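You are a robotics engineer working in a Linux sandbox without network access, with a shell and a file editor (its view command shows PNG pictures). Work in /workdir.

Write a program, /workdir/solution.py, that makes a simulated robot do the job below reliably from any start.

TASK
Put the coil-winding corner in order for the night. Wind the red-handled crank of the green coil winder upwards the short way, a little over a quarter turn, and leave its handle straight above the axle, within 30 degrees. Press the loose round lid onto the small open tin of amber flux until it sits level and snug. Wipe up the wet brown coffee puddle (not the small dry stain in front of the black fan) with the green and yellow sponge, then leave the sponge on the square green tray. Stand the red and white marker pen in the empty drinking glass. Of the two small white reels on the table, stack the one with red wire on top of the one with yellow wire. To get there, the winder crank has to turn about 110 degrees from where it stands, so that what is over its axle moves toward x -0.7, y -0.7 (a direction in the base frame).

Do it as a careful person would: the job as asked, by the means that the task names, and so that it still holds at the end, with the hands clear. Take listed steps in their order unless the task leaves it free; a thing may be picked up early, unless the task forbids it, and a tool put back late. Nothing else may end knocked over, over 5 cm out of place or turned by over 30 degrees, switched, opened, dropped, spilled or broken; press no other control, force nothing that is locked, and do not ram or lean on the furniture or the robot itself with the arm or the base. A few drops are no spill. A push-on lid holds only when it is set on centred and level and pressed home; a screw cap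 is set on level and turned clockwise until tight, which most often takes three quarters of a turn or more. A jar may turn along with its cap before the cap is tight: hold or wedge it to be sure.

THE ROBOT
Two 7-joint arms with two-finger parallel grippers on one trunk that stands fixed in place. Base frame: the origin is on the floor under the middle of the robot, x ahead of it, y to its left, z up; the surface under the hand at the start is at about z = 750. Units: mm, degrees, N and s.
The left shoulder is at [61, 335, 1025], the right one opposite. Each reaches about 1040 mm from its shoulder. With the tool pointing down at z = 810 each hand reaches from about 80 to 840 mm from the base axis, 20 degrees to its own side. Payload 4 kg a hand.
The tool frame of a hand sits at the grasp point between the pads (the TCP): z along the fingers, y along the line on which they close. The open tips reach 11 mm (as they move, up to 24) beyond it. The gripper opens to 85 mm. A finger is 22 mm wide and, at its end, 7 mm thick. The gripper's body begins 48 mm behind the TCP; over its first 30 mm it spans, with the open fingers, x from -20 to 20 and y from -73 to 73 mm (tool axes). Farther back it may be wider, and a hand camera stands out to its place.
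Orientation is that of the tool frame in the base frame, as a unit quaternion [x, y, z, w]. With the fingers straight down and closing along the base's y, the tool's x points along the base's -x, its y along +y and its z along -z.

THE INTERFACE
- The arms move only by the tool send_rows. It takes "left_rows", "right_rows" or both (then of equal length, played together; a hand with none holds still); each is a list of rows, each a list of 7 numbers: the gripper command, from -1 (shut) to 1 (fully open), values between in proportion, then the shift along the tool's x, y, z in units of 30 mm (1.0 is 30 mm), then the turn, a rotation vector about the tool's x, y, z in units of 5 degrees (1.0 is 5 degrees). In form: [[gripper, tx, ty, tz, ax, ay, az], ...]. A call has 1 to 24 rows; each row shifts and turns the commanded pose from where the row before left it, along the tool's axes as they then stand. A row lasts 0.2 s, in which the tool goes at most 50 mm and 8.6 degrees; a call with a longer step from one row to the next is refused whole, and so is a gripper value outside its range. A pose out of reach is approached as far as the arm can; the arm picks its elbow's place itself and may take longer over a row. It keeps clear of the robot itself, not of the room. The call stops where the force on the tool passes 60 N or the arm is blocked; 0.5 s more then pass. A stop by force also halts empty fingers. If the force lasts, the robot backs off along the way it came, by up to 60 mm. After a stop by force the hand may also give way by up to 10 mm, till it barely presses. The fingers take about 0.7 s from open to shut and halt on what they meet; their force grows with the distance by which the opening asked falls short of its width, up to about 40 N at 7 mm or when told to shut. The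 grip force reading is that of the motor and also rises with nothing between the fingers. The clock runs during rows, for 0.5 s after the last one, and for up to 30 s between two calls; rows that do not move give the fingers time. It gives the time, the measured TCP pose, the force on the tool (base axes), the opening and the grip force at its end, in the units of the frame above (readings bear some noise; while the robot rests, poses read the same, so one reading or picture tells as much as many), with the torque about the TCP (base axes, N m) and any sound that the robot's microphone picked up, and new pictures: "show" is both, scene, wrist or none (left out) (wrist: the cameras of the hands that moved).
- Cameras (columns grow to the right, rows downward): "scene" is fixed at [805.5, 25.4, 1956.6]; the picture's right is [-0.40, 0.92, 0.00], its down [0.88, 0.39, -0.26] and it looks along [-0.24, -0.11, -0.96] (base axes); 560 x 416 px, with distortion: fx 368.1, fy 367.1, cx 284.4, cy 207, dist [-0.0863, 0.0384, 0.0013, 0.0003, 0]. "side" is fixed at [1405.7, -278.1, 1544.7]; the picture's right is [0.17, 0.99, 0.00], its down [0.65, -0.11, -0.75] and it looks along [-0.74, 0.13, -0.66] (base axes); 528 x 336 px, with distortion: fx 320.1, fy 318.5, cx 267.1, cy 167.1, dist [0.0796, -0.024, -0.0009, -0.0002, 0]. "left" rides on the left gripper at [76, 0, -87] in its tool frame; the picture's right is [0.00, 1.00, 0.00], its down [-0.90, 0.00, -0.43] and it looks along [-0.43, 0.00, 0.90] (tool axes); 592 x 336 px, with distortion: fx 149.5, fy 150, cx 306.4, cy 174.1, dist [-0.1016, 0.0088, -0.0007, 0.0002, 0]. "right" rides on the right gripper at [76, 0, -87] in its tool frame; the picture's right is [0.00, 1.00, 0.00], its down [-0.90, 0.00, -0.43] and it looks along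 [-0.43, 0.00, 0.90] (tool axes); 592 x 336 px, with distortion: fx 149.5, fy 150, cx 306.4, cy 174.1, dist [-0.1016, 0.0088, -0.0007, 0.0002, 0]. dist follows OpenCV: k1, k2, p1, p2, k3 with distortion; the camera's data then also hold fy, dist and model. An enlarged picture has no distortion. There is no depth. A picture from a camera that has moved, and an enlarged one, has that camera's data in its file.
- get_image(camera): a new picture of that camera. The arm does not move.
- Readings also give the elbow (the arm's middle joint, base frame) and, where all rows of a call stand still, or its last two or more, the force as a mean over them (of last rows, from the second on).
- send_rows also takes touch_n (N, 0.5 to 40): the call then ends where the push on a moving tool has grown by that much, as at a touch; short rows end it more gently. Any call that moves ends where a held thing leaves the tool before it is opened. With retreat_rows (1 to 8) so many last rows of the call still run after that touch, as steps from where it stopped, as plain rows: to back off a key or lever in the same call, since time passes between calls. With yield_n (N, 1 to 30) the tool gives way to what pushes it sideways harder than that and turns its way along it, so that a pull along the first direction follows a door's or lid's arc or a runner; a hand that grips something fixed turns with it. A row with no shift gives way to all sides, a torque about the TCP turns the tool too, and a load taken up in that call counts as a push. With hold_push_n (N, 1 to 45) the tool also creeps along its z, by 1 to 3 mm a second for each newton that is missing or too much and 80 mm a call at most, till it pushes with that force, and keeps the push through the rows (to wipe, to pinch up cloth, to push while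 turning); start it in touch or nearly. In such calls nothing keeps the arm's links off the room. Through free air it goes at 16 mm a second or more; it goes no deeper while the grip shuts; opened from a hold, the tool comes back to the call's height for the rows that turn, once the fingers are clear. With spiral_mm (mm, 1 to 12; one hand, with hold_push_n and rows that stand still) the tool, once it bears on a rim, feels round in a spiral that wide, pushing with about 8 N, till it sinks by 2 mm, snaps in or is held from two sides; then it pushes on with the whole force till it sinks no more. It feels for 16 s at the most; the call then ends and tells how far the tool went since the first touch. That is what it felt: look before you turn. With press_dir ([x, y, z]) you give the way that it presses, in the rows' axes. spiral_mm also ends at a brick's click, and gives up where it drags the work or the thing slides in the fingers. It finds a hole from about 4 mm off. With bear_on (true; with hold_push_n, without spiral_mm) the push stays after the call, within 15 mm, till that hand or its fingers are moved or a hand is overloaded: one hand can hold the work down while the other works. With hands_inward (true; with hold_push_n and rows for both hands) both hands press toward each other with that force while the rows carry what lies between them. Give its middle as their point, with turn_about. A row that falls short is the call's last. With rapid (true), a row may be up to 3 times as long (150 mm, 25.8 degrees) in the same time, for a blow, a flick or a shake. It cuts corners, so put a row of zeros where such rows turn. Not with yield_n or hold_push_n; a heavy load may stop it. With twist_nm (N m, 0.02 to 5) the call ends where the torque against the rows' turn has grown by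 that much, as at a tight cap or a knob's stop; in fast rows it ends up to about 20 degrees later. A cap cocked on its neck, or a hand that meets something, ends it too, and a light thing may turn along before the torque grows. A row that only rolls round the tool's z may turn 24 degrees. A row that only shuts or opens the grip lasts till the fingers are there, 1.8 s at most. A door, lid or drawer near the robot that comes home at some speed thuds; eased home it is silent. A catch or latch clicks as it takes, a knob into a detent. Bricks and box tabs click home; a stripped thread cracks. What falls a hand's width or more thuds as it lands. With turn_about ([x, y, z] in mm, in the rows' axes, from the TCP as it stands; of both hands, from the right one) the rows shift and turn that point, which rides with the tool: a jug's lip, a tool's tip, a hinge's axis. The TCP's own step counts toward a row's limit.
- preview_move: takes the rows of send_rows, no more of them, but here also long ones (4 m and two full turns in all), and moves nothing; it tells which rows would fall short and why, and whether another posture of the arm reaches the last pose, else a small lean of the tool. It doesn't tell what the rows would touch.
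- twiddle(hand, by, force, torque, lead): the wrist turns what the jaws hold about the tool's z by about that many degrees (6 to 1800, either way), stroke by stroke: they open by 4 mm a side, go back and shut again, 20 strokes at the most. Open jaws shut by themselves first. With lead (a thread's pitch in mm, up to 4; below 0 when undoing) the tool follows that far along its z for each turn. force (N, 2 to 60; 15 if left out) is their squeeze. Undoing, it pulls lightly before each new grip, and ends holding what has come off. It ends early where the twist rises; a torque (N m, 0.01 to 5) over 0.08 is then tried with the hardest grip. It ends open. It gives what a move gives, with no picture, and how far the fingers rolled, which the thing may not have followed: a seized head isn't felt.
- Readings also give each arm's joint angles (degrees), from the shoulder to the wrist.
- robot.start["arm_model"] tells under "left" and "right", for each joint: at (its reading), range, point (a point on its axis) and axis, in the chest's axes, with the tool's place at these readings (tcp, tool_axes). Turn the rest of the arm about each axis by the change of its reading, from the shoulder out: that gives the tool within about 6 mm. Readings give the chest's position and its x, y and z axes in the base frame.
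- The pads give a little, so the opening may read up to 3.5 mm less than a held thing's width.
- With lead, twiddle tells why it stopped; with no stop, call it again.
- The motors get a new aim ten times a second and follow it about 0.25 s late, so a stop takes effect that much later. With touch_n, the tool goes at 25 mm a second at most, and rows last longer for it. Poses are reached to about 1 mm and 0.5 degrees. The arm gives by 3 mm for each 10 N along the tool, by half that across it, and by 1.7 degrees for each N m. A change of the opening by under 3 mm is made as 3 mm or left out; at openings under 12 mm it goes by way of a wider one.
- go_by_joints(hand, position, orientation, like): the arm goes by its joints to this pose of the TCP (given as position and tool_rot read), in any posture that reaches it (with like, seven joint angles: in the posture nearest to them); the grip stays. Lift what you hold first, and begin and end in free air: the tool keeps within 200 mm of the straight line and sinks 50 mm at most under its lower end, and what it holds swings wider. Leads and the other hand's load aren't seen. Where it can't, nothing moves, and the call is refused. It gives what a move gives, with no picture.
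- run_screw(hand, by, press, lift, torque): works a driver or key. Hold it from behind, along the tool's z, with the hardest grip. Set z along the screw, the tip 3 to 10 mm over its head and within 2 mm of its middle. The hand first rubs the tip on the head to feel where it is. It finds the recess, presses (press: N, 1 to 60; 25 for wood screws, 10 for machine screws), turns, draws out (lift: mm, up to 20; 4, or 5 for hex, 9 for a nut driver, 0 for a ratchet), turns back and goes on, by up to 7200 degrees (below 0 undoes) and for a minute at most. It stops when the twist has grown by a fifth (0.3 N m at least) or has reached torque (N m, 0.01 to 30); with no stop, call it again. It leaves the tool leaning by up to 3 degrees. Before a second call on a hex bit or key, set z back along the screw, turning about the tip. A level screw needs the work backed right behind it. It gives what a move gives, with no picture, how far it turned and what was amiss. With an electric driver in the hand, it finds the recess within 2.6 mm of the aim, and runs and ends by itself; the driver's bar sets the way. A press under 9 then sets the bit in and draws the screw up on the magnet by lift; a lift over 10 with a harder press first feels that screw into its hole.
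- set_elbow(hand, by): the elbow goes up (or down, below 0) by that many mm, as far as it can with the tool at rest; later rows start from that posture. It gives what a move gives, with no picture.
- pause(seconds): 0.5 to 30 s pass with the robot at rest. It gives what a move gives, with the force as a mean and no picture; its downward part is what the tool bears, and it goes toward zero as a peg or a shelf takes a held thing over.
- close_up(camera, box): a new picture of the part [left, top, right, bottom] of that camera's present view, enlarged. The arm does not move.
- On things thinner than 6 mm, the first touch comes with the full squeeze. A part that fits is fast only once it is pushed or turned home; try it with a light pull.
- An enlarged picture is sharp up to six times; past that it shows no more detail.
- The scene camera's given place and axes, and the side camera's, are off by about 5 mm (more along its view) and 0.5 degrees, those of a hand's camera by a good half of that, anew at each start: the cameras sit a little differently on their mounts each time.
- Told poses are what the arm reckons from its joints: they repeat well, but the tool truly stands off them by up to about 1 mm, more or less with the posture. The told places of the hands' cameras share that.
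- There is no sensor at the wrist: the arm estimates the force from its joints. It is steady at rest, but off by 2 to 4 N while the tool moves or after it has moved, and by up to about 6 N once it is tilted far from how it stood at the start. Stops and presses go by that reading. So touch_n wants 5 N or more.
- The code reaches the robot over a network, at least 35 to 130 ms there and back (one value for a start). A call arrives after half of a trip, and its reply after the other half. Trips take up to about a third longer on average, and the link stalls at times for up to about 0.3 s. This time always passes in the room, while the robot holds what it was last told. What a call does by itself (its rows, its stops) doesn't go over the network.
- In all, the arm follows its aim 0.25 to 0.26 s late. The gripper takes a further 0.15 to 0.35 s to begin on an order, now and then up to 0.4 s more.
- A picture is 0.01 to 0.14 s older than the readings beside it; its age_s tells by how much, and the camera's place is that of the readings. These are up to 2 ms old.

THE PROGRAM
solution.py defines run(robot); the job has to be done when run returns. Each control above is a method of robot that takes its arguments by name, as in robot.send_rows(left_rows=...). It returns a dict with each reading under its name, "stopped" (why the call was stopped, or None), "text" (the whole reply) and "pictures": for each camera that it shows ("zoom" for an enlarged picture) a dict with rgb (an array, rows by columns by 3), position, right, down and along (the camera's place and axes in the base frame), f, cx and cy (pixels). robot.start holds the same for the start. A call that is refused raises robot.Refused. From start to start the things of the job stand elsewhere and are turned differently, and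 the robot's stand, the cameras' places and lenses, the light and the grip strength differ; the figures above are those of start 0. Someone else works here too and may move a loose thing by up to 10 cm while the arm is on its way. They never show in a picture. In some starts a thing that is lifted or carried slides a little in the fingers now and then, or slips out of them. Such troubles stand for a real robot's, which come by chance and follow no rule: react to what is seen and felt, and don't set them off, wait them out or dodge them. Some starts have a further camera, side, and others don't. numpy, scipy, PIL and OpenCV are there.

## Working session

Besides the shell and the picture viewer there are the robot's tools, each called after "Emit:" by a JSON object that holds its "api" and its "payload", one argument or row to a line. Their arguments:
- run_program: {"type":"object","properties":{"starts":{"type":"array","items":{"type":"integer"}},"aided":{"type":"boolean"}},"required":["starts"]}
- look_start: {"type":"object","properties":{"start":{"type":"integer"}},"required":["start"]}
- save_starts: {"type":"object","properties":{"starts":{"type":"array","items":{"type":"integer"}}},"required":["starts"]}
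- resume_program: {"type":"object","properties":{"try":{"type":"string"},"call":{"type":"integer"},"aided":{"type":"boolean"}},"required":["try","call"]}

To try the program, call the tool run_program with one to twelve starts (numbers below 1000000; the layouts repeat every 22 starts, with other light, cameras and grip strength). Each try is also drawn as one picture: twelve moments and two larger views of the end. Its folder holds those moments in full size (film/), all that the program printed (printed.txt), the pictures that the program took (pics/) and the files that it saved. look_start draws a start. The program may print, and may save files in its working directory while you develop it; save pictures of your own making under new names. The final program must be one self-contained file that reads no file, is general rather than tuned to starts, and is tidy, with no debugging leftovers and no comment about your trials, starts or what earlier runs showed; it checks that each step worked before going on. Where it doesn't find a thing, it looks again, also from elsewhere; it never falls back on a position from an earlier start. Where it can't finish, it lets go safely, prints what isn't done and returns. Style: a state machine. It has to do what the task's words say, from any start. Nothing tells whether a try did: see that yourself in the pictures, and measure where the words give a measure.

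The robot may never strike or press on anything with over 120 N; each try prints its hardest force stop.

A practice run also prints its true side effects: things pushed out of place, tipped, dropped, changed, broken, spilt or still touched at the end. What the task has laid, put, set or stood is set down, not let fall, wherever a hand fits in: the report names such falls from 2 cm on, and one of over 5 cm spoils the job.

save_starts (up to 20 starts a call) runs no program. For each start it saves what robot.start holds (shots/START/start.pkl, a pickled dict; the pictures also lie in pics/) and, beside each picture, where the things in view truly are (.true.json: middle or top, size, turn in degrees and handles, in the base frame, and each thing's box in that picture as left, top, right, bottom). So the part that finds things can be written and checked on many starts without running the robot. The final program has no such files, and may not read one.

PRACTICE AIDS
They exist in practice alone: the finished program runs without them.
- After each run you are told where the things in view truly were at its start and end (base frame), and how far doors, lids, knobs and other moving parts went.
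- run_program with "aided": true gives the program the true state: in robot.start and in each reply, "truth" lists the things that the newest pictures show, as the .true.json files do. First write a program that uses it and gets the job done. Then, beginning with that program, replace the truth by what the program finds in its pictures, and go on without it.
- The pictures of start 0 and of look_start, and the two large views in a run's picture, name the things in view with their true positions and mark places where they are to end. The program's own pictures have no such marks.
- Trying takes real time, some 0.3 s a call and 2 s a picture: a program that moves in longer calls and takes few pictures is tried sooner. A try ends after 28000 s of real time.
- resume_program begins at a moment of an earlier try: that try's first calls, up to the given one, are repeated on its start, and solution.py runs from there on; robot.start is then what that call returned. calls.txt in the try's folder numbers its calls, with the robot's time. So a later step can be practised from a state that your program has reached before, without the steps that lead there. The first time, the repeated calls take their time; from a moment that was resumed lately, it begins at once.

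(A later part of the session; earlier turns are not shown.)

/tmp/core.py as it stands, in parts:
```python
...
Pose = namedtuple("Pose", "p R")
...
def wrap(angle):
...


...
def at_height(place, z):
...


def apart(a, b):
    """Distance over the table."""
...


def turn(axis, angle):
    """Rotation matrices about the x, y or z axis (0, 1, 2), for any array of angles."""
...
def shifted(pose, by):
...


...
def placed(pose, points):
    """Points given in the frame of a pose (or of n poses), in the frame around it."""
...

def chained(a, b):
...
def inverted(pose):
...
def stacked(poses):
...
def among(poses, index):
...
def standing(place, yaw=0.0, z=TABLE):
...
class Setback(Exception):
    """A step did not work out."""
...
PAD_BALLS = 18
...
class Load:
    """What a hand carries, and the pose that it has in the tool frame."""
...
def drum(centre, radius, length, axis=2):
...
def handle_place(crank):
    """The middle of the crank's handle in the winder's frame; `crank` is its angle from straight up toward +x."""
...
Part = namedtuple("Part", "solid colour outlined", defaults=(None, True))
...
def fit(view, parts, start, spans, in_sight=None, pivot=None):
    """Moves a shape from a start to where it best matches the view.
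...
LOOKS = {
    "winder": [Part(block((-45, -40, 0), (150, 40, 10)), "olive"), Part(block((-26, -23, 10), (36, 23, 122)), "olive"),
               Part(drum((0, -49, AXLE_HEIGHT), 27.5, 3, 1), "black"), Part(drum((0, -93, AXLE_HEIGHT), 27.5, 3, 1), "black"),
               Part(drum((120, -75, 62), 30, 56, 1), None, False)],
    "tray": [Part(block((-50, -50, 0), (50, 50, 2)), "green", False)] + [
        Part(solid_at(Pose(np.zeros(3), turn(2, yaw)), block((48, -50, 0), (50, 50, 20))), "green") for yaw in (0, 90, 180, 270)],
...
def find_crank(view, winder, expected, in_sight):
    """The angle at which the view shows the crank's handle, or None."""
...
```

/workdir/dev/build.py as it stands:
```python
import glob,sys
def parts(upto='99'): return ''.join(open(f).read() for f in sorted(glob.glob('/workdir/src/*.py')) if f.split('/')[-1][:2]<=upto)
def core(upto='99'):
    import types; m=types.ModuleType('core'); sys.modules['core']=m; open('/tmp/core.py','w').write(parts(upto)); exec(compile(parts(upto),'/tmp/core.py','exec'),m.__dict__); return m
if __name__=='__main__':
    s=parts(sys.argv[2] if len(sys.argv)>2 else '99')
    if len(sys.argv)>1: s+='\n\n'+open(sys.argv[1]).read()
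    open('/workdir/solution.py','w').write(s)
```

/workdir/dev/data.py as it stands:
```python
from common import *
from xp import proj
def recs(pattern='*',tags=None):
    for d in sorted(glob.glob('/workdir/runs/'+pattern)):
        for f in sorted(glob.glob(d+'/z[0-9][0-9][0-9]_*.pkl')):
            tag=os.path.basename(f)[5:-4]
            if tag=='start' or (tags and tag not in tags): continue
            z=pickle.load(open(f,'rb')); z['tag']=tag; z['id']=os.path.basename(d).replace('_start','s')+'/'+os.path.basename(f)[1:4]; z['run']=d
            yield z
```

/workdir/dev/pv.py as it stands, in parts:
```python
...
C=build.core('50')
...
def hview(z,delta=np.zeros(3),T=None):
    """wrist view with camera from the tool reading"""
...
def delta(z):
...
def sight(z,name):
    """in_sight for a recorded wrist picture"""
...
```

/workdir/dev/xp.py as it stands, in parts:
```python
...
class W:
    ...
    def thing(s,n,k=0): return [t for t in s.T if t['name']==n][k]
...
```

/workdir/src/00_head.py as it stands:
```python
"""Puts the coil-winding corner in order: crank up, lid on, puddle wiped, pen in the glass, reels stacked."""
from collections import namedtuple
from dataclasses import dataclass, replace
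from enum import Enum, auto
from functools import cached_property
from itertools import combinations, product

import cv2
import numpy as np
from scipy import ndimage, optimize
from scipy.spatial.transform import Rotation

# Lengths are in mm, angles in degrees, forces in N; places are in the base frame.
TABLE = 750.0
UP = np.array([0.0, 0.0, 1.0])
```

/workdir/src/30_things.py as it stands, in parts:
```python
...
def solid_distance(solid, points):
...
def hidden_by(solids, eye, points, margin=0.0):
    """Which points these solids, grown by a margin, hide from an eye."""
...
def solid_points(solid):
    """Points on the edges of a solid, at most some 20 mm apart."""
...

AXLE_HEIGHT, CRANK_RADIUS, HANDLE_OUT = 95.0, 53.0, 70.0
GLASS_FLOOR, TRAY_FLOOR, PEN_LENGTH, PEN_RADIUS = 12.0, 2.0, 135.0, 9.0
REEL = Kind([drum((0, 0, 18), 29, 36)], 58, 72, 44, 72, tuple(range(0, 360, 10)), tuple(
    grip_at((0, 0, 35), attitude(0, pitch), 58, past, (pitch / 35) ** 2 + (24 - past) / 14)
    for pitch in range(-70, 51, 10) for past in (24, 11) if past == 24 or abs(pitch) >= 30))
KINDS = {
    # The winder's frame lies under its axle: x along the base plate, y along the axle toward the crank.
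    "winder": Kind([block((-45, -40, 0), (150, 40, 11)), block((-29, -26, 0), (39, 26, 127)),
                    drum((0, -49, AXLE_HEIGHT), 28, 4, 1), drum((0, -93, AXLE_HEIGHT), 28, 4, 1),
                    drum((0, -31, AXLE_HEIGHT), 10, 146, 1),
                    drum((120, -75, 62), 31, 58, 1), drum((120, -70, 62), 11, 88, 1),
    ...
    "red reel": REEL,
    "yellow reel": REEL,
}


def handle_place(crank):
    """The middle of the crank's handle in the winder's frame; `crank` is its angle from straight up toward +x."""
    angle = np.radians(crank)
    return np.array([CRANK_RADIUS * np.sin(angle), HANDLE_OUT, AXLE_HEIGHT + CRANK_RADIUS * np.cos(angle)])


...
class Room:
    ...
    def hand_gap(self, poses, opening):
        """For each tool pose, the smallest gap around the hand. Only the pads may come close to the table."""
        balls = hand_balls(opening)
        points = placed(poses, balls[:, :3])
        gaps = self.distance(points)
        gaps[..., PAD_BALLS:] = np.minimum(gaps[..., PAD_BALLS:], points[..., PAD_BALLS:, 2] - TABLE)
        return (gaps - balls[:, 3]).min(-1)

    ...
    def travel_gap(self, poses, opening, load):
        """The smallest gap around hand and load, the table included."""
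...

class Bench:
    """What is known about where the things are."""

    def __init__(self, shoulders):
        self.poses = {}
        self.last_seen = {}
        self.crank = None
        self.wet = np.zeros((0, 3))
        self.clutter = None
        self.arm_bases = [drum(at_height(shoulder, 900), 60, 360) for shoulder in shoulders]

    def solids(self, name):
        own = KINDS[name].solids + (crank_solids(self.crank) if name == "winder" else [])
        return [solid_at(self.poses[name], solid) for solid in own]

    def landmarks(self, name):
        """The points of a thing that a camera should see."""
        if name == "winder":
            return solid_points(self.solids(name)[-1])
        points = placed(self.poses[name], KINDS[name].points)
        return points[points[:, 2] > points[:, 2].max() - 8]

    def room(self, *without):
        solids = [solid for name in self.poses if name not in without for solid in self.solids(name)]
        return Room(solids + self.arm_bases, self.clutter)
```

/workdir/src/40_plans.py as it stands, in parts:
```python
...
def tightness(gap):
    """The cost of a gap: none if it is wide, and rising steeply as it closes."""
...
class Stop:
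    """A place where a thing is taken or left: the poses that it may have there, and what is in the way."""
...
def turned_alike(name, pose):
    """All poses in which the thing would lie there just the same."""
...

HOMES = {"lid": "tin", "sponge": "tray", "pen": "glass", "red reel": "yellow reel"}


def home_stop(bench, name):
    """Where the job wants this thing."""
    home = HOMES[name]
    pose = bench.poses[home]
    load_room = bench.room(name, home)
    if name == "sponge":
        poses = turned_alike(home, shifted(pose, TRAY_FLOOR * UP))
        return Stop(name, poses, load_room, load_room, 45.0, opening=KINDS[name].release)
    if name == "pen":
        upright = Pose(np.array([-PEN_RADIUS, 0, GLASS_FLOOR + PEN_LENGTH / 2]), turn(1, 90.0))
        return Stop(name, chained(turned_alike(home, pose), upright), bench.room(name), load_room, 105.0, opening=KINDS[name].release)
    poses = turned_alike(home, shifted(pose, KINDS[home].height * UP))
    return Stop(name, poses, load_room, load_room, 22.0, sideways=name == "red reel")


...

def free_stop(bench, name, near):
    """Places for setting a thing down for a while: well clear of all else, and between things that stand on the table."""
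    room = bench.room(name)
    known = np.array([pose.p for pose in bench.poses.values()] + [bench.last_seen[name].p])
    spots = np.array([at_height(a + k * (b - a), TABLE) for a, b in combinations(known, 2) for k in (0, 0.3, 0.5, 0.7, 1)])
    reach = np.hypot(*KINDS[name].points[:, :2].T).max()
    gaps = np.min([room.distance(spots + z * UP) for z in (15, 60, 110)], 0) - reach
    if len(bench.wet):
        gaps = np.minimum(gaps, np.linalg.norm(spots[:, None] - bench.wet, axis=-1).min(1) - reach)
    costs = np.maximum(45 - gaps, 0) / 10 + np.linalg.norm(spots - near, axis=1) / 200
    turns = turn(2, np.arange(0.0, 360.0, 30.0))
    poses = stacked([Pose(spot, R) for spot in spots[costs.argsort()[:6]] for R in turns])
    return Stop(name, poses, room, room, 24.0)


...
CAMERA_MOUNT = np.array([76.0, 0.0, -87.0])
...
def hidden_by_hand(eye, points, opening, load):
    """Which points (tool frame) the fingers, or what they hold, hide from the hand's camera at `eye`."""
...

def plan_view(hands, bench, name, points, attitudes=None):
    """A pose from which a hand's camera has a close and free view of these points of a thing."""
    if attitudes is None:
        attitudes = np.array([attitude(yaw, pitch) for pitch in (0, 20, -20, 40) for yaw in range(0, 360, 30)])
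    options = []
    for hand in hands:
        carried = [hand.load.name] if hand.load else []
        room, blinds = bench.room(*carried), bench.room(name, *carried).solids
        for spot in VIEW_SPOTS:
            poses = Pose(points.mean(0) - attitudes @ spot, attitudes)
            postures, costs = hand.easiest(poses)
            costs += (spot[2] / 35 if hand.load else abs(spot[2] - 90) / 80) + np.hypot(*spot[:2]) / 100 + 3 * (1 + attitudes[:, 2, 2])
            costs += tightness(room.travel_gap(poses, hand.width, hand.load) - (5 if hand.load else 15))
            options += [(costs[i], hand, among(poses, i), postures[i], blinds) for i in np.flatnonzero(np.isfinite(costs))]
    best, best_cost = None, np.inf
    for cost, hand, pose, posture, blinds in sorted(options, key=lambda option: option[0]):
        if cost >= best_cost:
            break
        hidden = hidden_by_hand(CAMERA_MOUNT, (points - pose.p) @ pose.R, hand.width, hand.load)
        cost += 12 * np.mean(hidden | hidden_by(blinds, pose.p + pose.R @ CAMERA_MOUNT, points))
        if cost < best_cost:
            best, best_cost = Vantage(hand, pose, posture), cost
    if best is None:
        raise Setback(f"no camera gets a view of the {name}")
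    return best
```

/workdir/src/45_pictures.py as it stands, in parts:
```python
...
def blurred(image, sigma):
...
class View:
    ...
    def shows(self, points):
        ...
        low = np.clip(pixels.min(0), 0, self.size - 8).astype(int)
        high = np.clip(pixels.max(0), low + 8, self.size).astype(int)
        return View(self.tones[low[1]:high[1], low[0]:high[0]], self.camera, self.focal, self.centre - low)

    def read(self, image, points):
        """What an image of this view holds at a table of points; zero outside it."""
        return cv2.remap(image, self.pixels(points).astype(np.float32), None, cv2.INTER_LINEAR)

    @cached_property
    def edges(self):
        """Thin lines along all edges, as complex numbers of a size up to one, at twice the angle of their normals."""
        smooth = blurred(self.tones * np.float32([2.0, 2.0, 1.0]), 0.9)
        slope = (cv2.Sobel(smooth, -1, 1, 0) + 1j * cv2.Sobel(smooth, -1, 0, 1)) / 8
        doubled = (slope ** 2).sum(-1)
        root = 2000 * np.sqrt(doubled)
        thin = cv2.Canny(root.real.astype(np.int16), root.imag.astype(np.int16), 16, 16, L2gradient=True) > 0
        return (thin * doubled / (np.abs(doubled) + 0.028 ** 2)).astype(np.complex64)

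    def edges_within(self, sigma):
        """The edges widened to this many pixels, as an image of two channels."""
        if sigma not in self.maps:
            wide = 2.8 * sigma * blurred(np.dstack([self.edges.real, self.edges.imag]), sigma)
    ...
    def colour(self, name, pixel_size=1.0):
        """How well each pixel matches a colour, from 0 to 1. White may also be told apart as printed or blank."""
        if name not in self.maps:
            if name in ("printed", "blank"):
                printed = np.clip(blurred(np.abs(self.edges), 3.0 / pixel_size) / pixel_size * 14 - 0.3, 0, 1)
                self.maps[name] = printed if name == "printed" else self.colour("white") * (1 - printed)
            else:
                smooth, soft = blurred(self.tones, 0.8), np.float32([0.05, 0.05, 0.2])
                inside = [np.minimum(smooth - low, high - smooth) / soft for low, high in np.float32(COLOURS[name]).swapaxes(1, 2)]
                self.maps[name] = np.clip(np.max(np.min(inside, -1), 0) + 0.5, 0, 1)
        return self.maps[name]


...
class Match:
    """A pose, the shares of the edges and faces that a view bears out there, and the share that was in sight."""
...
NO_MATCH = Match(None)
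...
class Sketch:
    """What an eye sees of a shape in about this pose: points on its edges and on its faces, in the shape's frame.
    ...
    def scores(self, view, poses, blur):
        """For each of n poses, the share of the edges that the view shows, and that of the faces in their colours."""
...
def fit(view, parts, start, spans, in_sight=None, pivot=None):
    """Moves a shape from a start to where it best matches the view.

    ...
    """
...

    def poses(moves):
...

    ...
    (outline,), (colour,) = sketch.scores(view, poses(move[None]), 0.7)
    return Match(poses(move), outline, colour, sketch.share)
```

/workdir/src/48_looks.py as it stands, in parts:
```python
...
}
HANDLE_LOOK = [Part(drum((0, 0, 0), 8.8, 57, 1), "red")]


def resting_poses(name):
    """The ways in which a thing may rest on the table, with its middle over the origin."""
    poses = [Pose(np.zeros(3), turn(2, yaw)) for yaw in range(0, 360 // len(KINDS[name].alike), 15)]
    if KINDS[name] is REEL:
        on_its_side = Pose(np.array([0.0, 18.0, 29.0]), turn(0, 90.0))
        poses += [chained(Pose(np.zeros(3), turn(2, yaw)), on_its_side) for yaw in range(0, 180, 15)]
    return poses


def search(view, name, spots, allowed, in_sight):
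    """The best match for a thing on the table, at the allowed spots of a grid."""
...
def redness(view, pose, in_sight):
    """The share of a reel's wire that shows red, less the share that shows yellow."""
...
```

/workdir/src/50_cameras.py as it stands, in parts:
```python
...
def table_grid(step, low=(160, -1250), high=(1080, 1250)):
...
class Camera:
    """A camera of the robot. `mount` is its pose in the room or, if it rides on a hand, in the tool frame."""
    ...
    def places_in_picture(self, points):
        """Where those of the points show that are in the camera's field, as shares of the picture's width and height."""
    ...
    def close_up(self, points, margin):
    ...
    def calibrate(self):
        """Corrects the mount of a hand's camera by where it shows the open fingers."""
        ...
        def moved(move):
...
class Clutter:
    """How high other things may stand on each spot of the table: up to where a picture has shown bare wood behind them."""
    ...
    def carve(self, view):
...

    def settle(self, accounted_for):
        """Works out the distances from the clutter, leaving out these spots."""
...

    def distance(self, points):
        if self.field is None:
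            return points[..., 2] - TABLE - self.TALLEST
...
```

```bash
cd /workdir/dev; cat > t14.py <<'E'
from pv import *
res={}
for z in recs('*',['winder','winder_wide']):
    T=[t for t in z['truth'] if t['name']=='winder crank']
    if not T: continue
    true=180-T[0]['now']; v=hview(z,delta(z)); w=C.Pose(*z['poses']['winder']); ins=sight(z,'winder')
    st=C.Pose(w.p+[4,-3,0],C.turn(2,1.5)@w.R)
    m=C.fit(v,C.LOOKS['winder'],st,(10,10,0,0,0,3),ins); W=m.pose or w
    a=C.find_crank(v,W,true,None)
    parts=C.LOOKS['winder']+[C.Part(C.drum(C.handle_place(true),8.8,57,1),'red')]
    m2=C.fit(v,parts,st,(10,10,0,0,0,3),ins)
    m3=C.fit(v,parts[-1:],W,(5,5,0,0,0,0),ins)
    e=lambda P:np.abs((C.placed(P,C.handle_place(true)[None])[0]-C.placed(w,C.handle_place(true)[None])[0])@w.R)[:2]
    res.setdefault((z['tag'],true>50),[]).append([*e(W),*e(m2.pose or w),*e(m3.pose or w),abs(C.wrap((a if a is not None else 999)-true)),m.worth,m2.worth,m3.worth,m.share])
for k,r in res.items():
    r=np.array(r); print(k,len(r),'\n  med',np.median(r,0).round(2),'\n  max',r.max(0).round(2),'\n  min',r.min(0).round(2)[-4:])
E
python3 t14.py
```

```text
('winder_wide', True) 38 
  med [1.76 0.87 0.86 0.87 0.59 1.98 4.   0.57 0.59 0.73 0.82] 
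  max [ 4.25  3.04  2.83  2.78  2.58  4.33 12.5   0.64  0.66  0.78  1.  ] 
  min [0.49 0.51 0.54 0.71]
('winder', True) 38 
  med [0.69 1.02 0.51 0.94 0.63 3.04 2.   0.58 0.61 0.76 0.65] 
  max [ 4.95  4.47  2.67  2.8   2.34  6.09 11.    0.8   0.77  0.87  0.79] 
  min [0.46 0.47 0.62 0.33]
('winder_wide', False) 16 
  med [1.27 0.73 0.51 0.74 0.43 1.85 2.   0.53 0.6  0.73 0.88] 
  max [4.19 2.36 2.01 1.98 2.38 5.01 2.9  0.62 0.69 0.78 1.  ] 
  min [0.46 0.54 0.65 0.77]
('winder', False) 16 
  med [2.42 2.34 0.69 1.52 0.57 4.58 2.35 0.52 0.59 0.72 0.86] 
  max [5.13 3.93 2.81 3.8  2.55 5.88 4.4  0.61 0.72 0.8  0.95] 
  min [0.48 0.55 0.66 0.77]
```

```bash
cd /workdir; ls src; tail -25 src/48_looks.py; mkdir -p bak; cp -r src bak/src_before_eyes; rm -f .gitignore
```

```text
00_head.py
10_geometry.py
20_arm.py
25_hand.py
30_things.py
40_plans.py
45_pictures.py
48_looks.py
50_cameras.py
60_job.py
                worth[np.linalg.norm(places - places[best], axis=1) < 35] = -1.0
    matches, tried = [NO_MATCH], []
    for _, place, rest in sorted(candidates, key=lambda candidate: -candidate[0]):
        if len(tried) < 5 and not any(apart(place, other) < 30 and rest.p[2] == height for other, height in tried):
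            tried.append((place, rest.p[2]))
            matches.append(fit(view, parts, shifted(rest, place), (10, 10, 0, 0, 0, 12), in_sight))
    return max(matches, key=lambda match: match.worth * (match.share > 0.4))


def redness(view, pose, in_sight):
    """The share of a reel's wire that shows red, less the share that shows yellow."""
    points = placed(pose, WIRE)
    seen = in_sight(points) & ~hidden_by([solid_at(pose, part.solid) for part in REEL_LOOK], view.camera.p, points)
    return np.mean(seen * (view.read(view.colour("red"), points[None]) - view.read(view.colour("yellow"), points[None])))


def find_crank(view, winder, expected, in_sight):
    """The angle at which the view shows the crank's handle, or None."""
    angles = np.arange(-180.0, 180.0, 1.5)
    poses = chained(winder, Pose(np.array([handle_place(angle) for angle in angles]), np.eye(3)))
    sketch = Sketch(HANDLE_LOOK, chained(winder, Pose(handle_place(expected), np.eye(3))), view.camera.p)
    outline, colour = sketch.scores(view, poses, 1.2)
    worth = (outline + colour) / 2
    best = (worth - np.abs(wrap(angles - expected)) / 600).argmax()
    return angles[best] if worth[best] > 0.45 else None
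```

```bash
cd /workdir; python3 - <<'E'
def sub(p,*pairs):
    p='/workdir/src/'+p; s=open(p).read()
    for a,b in pairs:
        assert s.count(a)==1,(p,a,s.count(a)); s=s.replace(a,b)
    open(p,'w').write(s)

sub('30_things.py',
('''        gaps[..., PAD_BALLS:] = np.minimum(gaps[..., PAD_BALLS:], points[..., PAD_BALLS:, 2] - TABLE)
''','''        heights = points[..., 2] - TABLE
        heights[..., :PAD_BALLS][heights[..., :PAD_BALLS] > balls[:PAD_BALLS, 3] - 1] = np.inf
        gaps = np.minimum(gaps, heights)
'''),
('''    @cached_property
    def points(self):''','''    @cached_property
    def middle(self):
        return (self.points.min(0) + self.points.max(0)) / 2

    @cached_property
    def points(self):'''),
('''    "yellow reel": REEL,
}
''','''    "yellow reel": REEL,
}
REELS = ("red reel", "yellow reel")
HOMES = {"lid": "tin", "sponge": "tray", "pen": "glass", "red reel": "yellow reel"}
# A thing is well placed if its middle is this near its home's axis and between these heights, and it leans no more.
Limits = namedtuple("Limits", "off low high lean")
LIMITS = {"lid": Limits(3.0, 14, 31, 7), "sponge": Limits(20, 10, 28, 12), "pen": Limits(32, 55, 100, 45),
          "red reel": Limits(9, 46, 62, 9)}
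'''),
('''class Bench:
    """What is known about where the things are."""

    def __init__(self, shoulders):
        self.poses = {}
        self.last_seen = {}
        self.crank = None
        self.wet = np.zeros((0, 3))
        self.clutter = None
        self.arm_bases = [drum(at_height(shoulder, 900), 60, 360) for shoulder in shoulders]
''','''class Whereabouts(dict):
    def __missing__(self, name):
        raise Setback(f"the {name} has not been found")


class Bench:
    """What is known about where the things are. A thing that is held or lost has no pose."""

    def __init__(self, shoulders):
        self.poses = Whereabouts()
        self.last_seen = {}
        self.crank = CRANK_AT_FIRST
        self.wet = np.zeros((0, 3))
        self.clutter = Clutter()
        self.arm_bases = [drum(at_height(shoulder, 900), 60, 360) for shoulder in shoulders]

    def forget(self, name):
        self.last_seen[name] = middle_of(name, self.poses.pop(name))

    def is_over_home(self, name):
        return (name in self.poses and HOMES.get(name) in self.poses
                and apart(middle_of(name, self.poses[name]), self.poses[HOMES[name]].p) < 42)

    def is_home(self, name):
        if not self.is_over_home(name):
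            return False
        pose, limits = self.poses[name], LIMITS[name]
        middle = middle_of(name, pose)
        lean = np.degrees(np.arccos(min(abs(pose.R[2, 0 if name == "pen" else 2]), 1.0)))
        return (apart(middle, self.poses[HOMES[name]].p) < limits.off and limits.low < middle[2] - TABLE < limits.high
                and lean < limits.lean)
'''),
('''def handle_place(crank):''','''def middle_of(name, pose):
    return pose.p + pose.R @ KINDS[name].middle


def handle_place(crank):'''),
('AXLE_HEIGHT, CRANK_RADIUS, HANDLE_OUT = 95.0, 53.0, 70.0','AXLE_HEIGHT, CRANK_RADIUS, HANDLE_OUT, CRANK_AT_FIRST = 95.0, 53.0, 70.0, 110.0'),
)

sub('40_plans.py',
('''HOMES = {"lid": "tin", "sponge": "tray", "pen": "glass", "red reel": "yellow reel"}


def home_stop(bench, name):
    """Where the job wants this thing."""
    home = HOMES[name]
    pose = bench.poses[home]
    load_room = bench.room(name, home)
    if name == "sponge":
        poses = turned_alike(home, shifted(pose, TRAY_FLOOR * UP))
        return Stop(name, poses, load_room, load_room, 45.0, opening=KINDS[name].release)
    if name == "pen":
        upright = Pose(np.array([-PEN_RADIUS, 0, GLASS_FLOOR + PEN_LENGTH / 2]), turn(1, 90.0))
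        return Stop(name, chained(turned_alike(home, pose), upright), bench.room(name), load_room, 105.0, opening=KINDS[name].release)
    poses = turned_alike(home, shifted(pose, KINDS[home].height * UP))
    return Stop(name, poses, load_room, load_room, 22.0, sideways=name == "red reel")
''','''def home_poses(bench, name):
    """The poses in which the job wants this thing."""
    home = HOMES[name]
    on_home = Pose((TRAY_FLOOR if name == "sponge" else KINDS[home].height) * UP, np.eye(3))
    if name == "pen":
        on_home = Pose(np.array([-PEN_RADIUS, 0, GLASS_FLOOR + PEN_LENGTH / 2]), turn(1, 90.0))
    return chained(turned_alike(home, bench.poses[home]), on_home)


def home_stop(bench, name):
    poses, load_room = home_poses(bench, name), bench.room(name, HOMES[name])
    if name == "sponge":
        return Stop(name, poses, load_room, load_room, 45.0, opening=KINDS[name].release)
    if name == "pen":
        return Stop(name, poses, bench.room(name), load_room, 105.0, opening=KINDS[name].release)
    return Stop(name, poses, load_room, load_room, 22.0, sideways=name == "red reel")
'''),
('''def free_stop(bench, name, near):
    """Places for setting a thing down for a while: well clear of all else, and between things that stand on the table."""
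    room = bench.room(name)
    known = np.array([pose.p for pose in bench.poses.values()] + [bench.last_seen[name].p])
''','''def free_stop(bench, name, near, rest):
    """Places for setting a thing down for a while: well clear of all else, and between things that stand on the table."""
    room = bench.room(name)
    known = np.array([pose.p for pose in bench.poses.values()] + [bench.last_seen[name]] * 2)
'''),
('''    poses = stacked([Pose(spot, R) for spot in spots[costs.argsort()[:6]] for R in turns])
    return Stop(name, poses, room, room, 24.0)''','''    poses = stacked([chained(Pose(spot, R), rest) for spot in spots[costs.argsort()[:6]] for R in turns])
    return Stop(name, poses, room, room, 30.0)'''),
('''def plan_view(hands, bench, name, points, attitudes=None):
    """A pose from which a hand's camera has a close and free view of these points of a thing."""''',
'''def plan_view(hands, bench, name, points, attitudes=None, least_slant=0.0):
    """A pose from which a hand's camera has a close and free view of these points of a thing, not too aslant."""'''),
('''            costs += tightness(room.travel_gap(poses, hand.width, hand.load) - (5 if hand.load else 15))
''','''            slant = np.degrees(np.arccos((attitudes @ (CAMERA_MOUNT - spot))[:, 2] / np.linalg.norm(CAMERA_MOUNT - spot)))
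            costs += np.abs(slant - slant.clip(least_slant, 48.0)) / 5
            costs += tightness(room.travel_gap(poses, hand.width, hand.load) - (5 if hand.load else 15))
'''),
)

sub('45_pictures.py',
('''    return Match(poses(move), outline, colour, sketch.share)
''','''    return Match(poses(move), outline, colour, sketch.share)


def best_fit(view, parts, starts, spans, in_sight, pivot=None):
    """The best of the fits from those starts that match best as they stand."""
    def promise(start):
        sketch = Sketch(parts, start, view.camera.p, lambda points: view.shows(points) & in_sight(points))
        return sum(sketch.scores(view, stacked([start]), 4.0))[0] if len(sketch.edges) >= 8 else 0.0

    matches = [fit(view, parts, start, spans, in_sight, pivot) for start in sorted(starts, key=promise)[-6:]]
    return max(matches, key=lambda match: match.worth * (match.share > 0.25))
'''),
('''                self.maps[name] = printed if name == "printed" else self.colour("white") * (1 - printed)''',
'''                whitish = np.clip(3 * blurred(self.colour("white"), 3.0 / pixel_size), 0, 1)
                self.maps[name] = whitish * printed if name == "printed" else self.colour("white") * (1 - printed)'''),
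)

sub('48_looks.py',
('''def find_crank(view, winder, expected, in_sight):''','''def handle_look(crank):
    return [Part(drum(handle_place(crank), 8.8, 57, 1), "red")]


def find_crank(view, winder, expected):'''),
('''    poses = chained(winder, Pose(np.array([handle_place(angle) for angle in angles]), np.eye(3)))
    sketch = Sketch(HANDLE_LOOK, chained(winder, Pose(handle_place(expected), np.eye(3))), view.camera.p)
    outline, colour = sketch.scores(view, poses, 1.2)
''','''    poses = chained(winder, Pose(np.array([handle_place(angle) for angle in angles]) - handle_place(expected), np.eye(3)))
    outline, colour = Sketch(handle_look(expected), winder, view.camera.p).scores(view, poses, 1.2)
'''),
('''HANDLE_LOOK = [Part(drum((0, 0, 0), 8.8, 57, 1), "red")]
''',''),
('''def resting_poses(name):
    """The ways in which a thing may rest on the table, with its middle over the origin."""
    poses = [Pose(np.zeros(3), turn(2, yaw)) for yaw in range(0, 360 // len(KINDS[name].alike), 15)]
    if KINDS[name] is REEL:
        on_its_side = Pose(np.array([0.0, 18.0, 29.0]), turn(0, 90.0))
        poses += [chained(Pose(np.zeros(3), turn(2, yaw)), on_its_side) for yaw in range(0, 180, 15)]
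    return poses
''','''def resting_poses(name):
    """The ways in which a thing may rest on the table, with its middle over the origin."""
    poses = [Pose(np.zeros(3), turn(2, yaw)) for yaw in range(0, 360 // len(KINDS[name].alike), 15)]
    if name in REELS:
        poses += [chained(Pose(np.zeros(3), turn(2, yaw)), ON_ITS_SIDE) for yaw in range(0, 180, 15)]
    return poses
'''),
('''    return max(matches, key=lambda match: match.worth * (match.share > 0.4))
''','''    return max(matches, key=lambda match: match.worth * (match.share > 0.4))


def find_puddle(view, spots, allowed):
    """The spots of a grid that lie in the largest smooth patch of coffee."""
    patches, count = ndimage.label(allowed & (view.read(view.colour("coffee"), spots) > 0.5))
    sizes = np.bincount(patches.ravel()) * np.linalg.norm(spots[0, 1] - spots[0, 0]) ** 2
    tones, best, best_worth = view.read(view.tones, spots), spots[:0, 0], 0.0
    for patch in np.flatnonzero(sizes[1:] > 800) + 1:
        inside = patches == patch
        _, blue, brightness = tones[ndimage.binary_fill_holes(inside)].T
        worth = sizes[patch] / (0.05 + np.ptp(np.percentile(brightness, [15, 70])))
        if np.median(blue) < -0.33 and worth > best_worth:
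            best, best_worth = spots[inside], worth
    return best
'''),
)
sub('30_things.py',
('REELS = ("red reel", "yellow reel")\n','REELS = ("red reel", "yellow reel")\nUPRIGHT, ON_ITS_SIDE = Pose(np.zeros(3), np.eye(3)), Pose(np.array([0.0, 18.0, 29.0]), turn(0, 90.0))\n'))
E
cat > src/55_eyes.py <<'E'


# ---------------------------------------------------------------- keeping track of the things

IN_SIGHT = 0.25


def is_good(name, match):
    """Whether to believe a match. A pen that has moved along itself still matches its old place fairly well."""
    return match.share > IN_SIGHT and match.worth > (0.58 if name == "pen" else 0.42)


def is_round_from_above(name, pose):
    return len(KINDS[name].alike) > 4 and abs(pose.R[2, 2]) > 0.9


def shift_between(name, a, b):
    """How far a thing moves from one pose to another."""
    points = KINDS[name].middle[None] if is_round_from_above(name, a) else KINDS[name].points
    return np.linalg.norm(placed(a, points) - placed(b, points), axis=1).max()


class Eyes:
    """Keeps what is known about the bench in step with what the cameras show."""

    def __init__(self, link, hands, bench):
        self.hands, self.bench = hands, bench
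        self.overhead = Camera(link, "scene")
        self.cameras = {hand: Camera(link, hand.side, hand) for hand in hands}
        self.spots = table_grid(8.0)
        self.aligned = False
        self.spill_zone = None
        self.ruled_out = []
        self.redness = dict.fromkeys(REELS, 0.0)

    def in_reach(self, spots):
        return np.any([np.linalg.norm(spots - hand.linkage.shoulder, axis=-1) < 1000 for hand in self.hands], 0)

    def missing(self):
        held = [hand.load.name for hand in self.hands if hand.load]
        return [name for name in LOOKS if name not in self.bench.poses and name not in held]

    def has_found_all(self):
        return not self.missing() and self.spill_zone is not None

    def sight(self, camera, name=None):
        """A test of which points a camera sees, past its own hand and the things other than the named one."""
        eye, hand, solids = camera.pose.p, camera.hand, self.bench.room(name, "glass").solids

        def in_sight(points):
            hidden = hidden_by(solids, eye, points)
            if hand:
                load = hand.load if hand.load and hand.load.name != name else None
                hidden |= hidden_by_hand(camera.mount.p, (points - hand.pose.p) @ hand.pose.R, hand.width, load)
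            return ~hidden

        return in_sight

    # -- from afar

    def get_bearings(self):
        for camera in self.cameras.values():
            camera.calibrate()
        self.glance_round()

    def glance_round(self):
        for camera in self.cameras.values():
            near = np.linalg.norm(self.spots - camera.pose.p, axis=-1) < 800
            if view := camera.view(self.spots[near & self.in_reach(self.spots)], 0.8):
                self.bench.clutter.carve(view)

    def survey(self):
        """Takes stock from above; the hands must be out of the way. Returns the things that need a closer look."""
        bench, camera = self.bench, self.overhead
        view = camera.view(self.spots[self.in_reach(self.spots)], 0.36)
        if not self.aligned:
            self.align(view)
            self.glance_round()
        doubts = [name for name in bench.poses if not self.is_still_there(name, view)]
        for name in [name for name in doubts if name != "winder" and not bench.is_over_home(name)]:
            bench.forget(name)
        self.look_for_missing(camera, view)
        if self.spill_zone is not None:
            self.note_wet_places(camera, view)
        bench.clutter.carve(view)
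        bench.clutter.leave_out(hidden_by(bench.room().solids, camera.pose.p, bench.clutter.spots, 8.0))
        bench.clutter.settle()
        return [name for name in doubts if name in bench.poses]

    def align(self, view):
        """Corrects the fixed camera, and this view of it, by the hands' cameras, which tell places more truly."""
        pairs = []
        for name in self.missing():
            self.look_for(name, self.overhead, view)
        for name, pose in self.bench.poses.items():
            match = self.close_look(name, pose, self.best_camera(name), 26.0)
            if is_good(name, match) and match.share > 0.6:
                pairs.append((pose.p, match.pose.p))
        if pairs:
            self.overhead.align(*np.array(pairs).swapaxes(0, 1))
        view.camera, self.aligned = self.overhead.pose, True
        self.bench.poses.clear()
        self.redness = dict.fromkeys(REELS, 0.0)

    def best_camera(self, name):
        points = self.bench.landmarks(name)

        def worth(camera):
            seen = points[self.sight(camera, name)(points)]
            return len(camera.places_in_picture(seen)) / len(points) - np.linalg.norm(points[0] - camera.pose.p) / 1000

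        return max(self.cameras.values(), key=worth)

    def is_still_there(self, name, view):
        """Whether the view shows a thing where it is thought to be, or cannot tell."""
        pose = self.bench.poses[name]
        match = self.fit_near(name, pose, view, self.sight(self.overhead, name), 5.0)
        if match.share < 0.5:
            return True
        if name == "winder":
            crank = find_crank(view, match.pose, self.bench.crank)
            return crank is not None and abs(wrap(crank - self.bench.crank)) < 8
        return is_good(name, match) and apart(middle_of(name, pose), middle_of(name, match.pose)) < 7

    def look_about(self, hand, place):
        """Looks for all that is missing around a place, with a hand's camera."""
        camera = self.cameras[hand]
        if view := camera.view(self.spots[np.linalg.norm(self.spots - at_height(place, TABLE), axis=-1) < 280], 0.5):
            self.look_for_missing(camera, view)

    def look_for_missing(self, camera, view):
        for name in self.missing():
            self.look_for(name, camera, view)
        if self.spill_zone is None:
            spots = table_grid(3.0)
            puddle = find_puddle(view, spots, self.in_reach(spots) & self.sight(camera)(spots))
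            if len(puddle):
                self.bench.wet = puddle
                self.spill_zone = table_grid(2.0, puddle.min(0) - 60, puddle.max(0) + 60)
                self.bench.clutter.leave_out(spatial.KDTree(puddle).query(self.bench.clutter.spots, distance_upper_bound=15)[0] < 15)

    def look_for(self, name, camera, view, reaches=(170.0, np.inf)):
        """Searches a view for a thing, first where it was last seen. Returns whether it was found."""
        bench, in_sight = self.bench, self.sight(camera, name)
        free = self.in_reach(self.spots)
        for solid in bench.room(name).solids + [drum(place, 22, 200) for other, place in self.ruled_out if other == name]:
            free &= solid_distance(solid, self.spots + 5 * UP) > 6
        last = bench.last_seen.get(name)
        for reach in reaches if last is not None else [np.inf]:
            near = last is None or np.linalg.norm(self.spots - at_height(last, TABLE), axis=-1) < reach
            match = search(view, name, self.spots, free & near, in_sight)
            if not is_good(name, match) and last is not None and HOMES.get(name) in bench.poses:
                match = self.fit_at_home(name, view, in_sight)
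            if is_good(name, match):
                bench.poses[name] = match.pose
                self.note_wire(name, view, match, in_sight)
                return True
        return False

    # -- from close by

    def fit_near(self, name, pose, view, in_sight, play):
        """Matches a thing near a pose. On the table it can only slide and turn; on its home it may also lean."""
        spin = 0 if is_round_from_above(name, pose) or abs(pose.R[2, 0]) > 0.7 else min(play, 3 if name == "winder" else 10)
        is_lifted = placed(pose, KINDS[name].points)[:, 2].min() > TABLE + 1 or self.bench.is_over_home(name)
        spans = (play, play, 4, 6, 6, spin) if is_lifted else (play, play, 0, 0, 0, spin)
        return fit(view, LOOKS[name], pose, spans, in_sight, Pose(middle_of(name, pose), np.eye(3)))

    def fit_at_home(self, name, view, in_sight):
        poses = home_poses(self.bench, name)
        starts = [among(poses, i) for i in range(2 if name == "sponge" else 1)]
        if name == "pen":
            pivot = standing(self.bench.poses["glass"].p, z=TABLE + 55)
            starts += [chained(Pose(pivot.p, turn(2, yaw) @ turn(1, lean)), chained(inverted(pivot), starts[0]))
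                       for yaw in range(0, 360, 30) for lean in (18, 32)]
        return best_fit(view, LOOKS[name], starts, (10, 10, 5, 10, 10, 15 * (name == "sponge")), in_sight)

    def close_look(self, name, pose, camera, play=11.0):
        points = np.vstack([solid_points(solid) for solid in self.bench.solids(name)])
        view = camera.close_up(points, play + (25 if name == "pen" and self.bench.is_over_home(name) else 6))
        if view is None:
            return NO_MATCH
        in_sight = self.sight(camera, name)
        match = self.fit_near(name, pose, view, in_sight, play)
        if self.bench.is_over_home(name) and match.share > IN_SIGHT and not is_good(name, match):
            match = self.fit_at_home(name, view, in_sight)
        if name == "winder" and is_good(name, match) and self.aligned:
            match = self.with_crank(view, match, in_sight)
        self.note_wire(name, view, match, in_sight)
        return match

    def with_crank(self, view, match, in_sight):
        """Reads the crank's angle, and matches the winder again with its handle.

        Seen from above, the angle shows well only near the top; elsewhere the expected one stands if it fits.
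        """
        bench = self.bench
        crank = find_crank(view, match.pose, bench.crank)
        if crank is None:
            raise Setback("the crank's handle is not to be seen")
        if abs(crank) < 45 or abs(wrap(crank - bench.crank)) > 16:
            bench.crank = crank
        return fit(view, LOOKS["winder"] + handle_look(bench.crank), match.pose, (5, 5, 0, 0, 0, 2), in_sight)

    def relocate(self, name, hand):
        """Looks at a thing with a hand's camera, and returns how far it has moved. A hidden thing counts as unmoved."""
        bench, camera = self.bench, self.cameras[hand]
        was = bench.poses[name]
        match = self.close_look(name, was, camera)
        if match.share <= IN_SIGHT:
            return 0.0
        if is_good(name, match):
            bench.poses[name] = match.pose
            return shift_between(name, was, match.pose)
        bench.forget(name)
        view = camera.view(self.spots[np.linalg.norm(self.spots - at_height(was.p, TABLE), axis=-1) < 170], 0.8)
        if view and self.look_for(name, camera, view, [130.0]) and is_good(name, self.close_look(name, bench.poses[name], camera)):
            return np.inf
        bench.poses.pop(name, None)
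        self.ruled_out = [(name, bench.last_seen[name]), *self.ruled_out[:2]]
        raise Setback(f"the {name} is not where it was")

    def look_in_hand(self, hand):
        """Finds out how the load sits between the fingers, which leave it free to slide and to swing between them."""
        camera, tool, name = self.cameras[hand], hand.pose, hand.load.name
        pose, in_sight = chained(tool, hand.load.pose), self.sight(camera, name)
        points = placed(pose, KINDS[name].points)
        match = fit(camera.close_up(points, 10.0), LOOKS[name], pose, (4, 1.5, 3, 1, 4, 1), in_sight, tool)
        if match.worth < 0.6:
            starts = [chained(tool, chained(Pose(np.array([x, 0.0, z]), turn(1, swing)), hand.load.pose))
                      for x in (-16, 0, 16) for z in (-8, 4, 16, 28) for swing in range(-90, 91, 15)]
            other = best_fit(camera.close_up(points, 35.0), LOOKS[name], starts, (9, 1.5, 7, 2, 9, 2), in_sight, tool)
            match = other if other.worth > match.worth + 0.1 else match
        if is_good(name, match):
            hand.load = Load(name, chained(inverted(tool), match.pose))

    def note_wire(self, name, view, match, in_sight):
        if name in REELS and is_good(name, match):
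            self.redness[name] += redness(view, match.pose, in_sight)

    def tell_reels_apart(self):
        """Gives each reel the name that its wire has shown. Returns whether that is clear."""
        red, yellow = (self.redness[name] for name in REELS)
        if yellow > red:
            self.redness = dict(zip(REELS, (yellow, red)))
            self.bench.poses.update(zip(REELS, [self.bench.poses[name] for name in reversed(REELS)]))
        return abs(red - yellow) > 0.08

    def note_wet_places(self, camera, view=None):
        zone = self.spill_zone
        if view := view or camera.view(zone, 0.7):
            wet = (view.read(view.colour("coffee"), zone) > 0.5) & self.sight(camera)(zone)
            self.bench.wet = zone[ndimage.binary_opening(wet, np.ones((2, 2)))]
E
python3 - <<'E'
p='/workdir/src/50_cameras.py'; s=open(p).read()
a=s.index('    def settle(self, accounted_for):'); b=s.index('    def distance(self, points):\n        if self.field')
s=s[:a]+'''    def leave_out(self, spots):
        """Clears spots that are known to hold something else."""
        self.heights[spots] = 0.0

    def settle(self):
        """Works out the distances from the clutter as it is now known."""
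        free = np.arange(0.0, self.TALLEST + 60, self.CELL) >= self.heights[..., None]
        self.field = ((ndimage.distance_transform_edt(free) - 1) * self.CELL).astype(np.float32)

'''+s[b:]
open(p,'w').write(s)
p='/workdir/src/00_head.py'; s=open(p).read()
s=s.replace("from scipy import ndimage, optimize","from scipy import ndimage, optimize, spatial")
open(p,'w').write(s)
E
```

```text
(no output)
```

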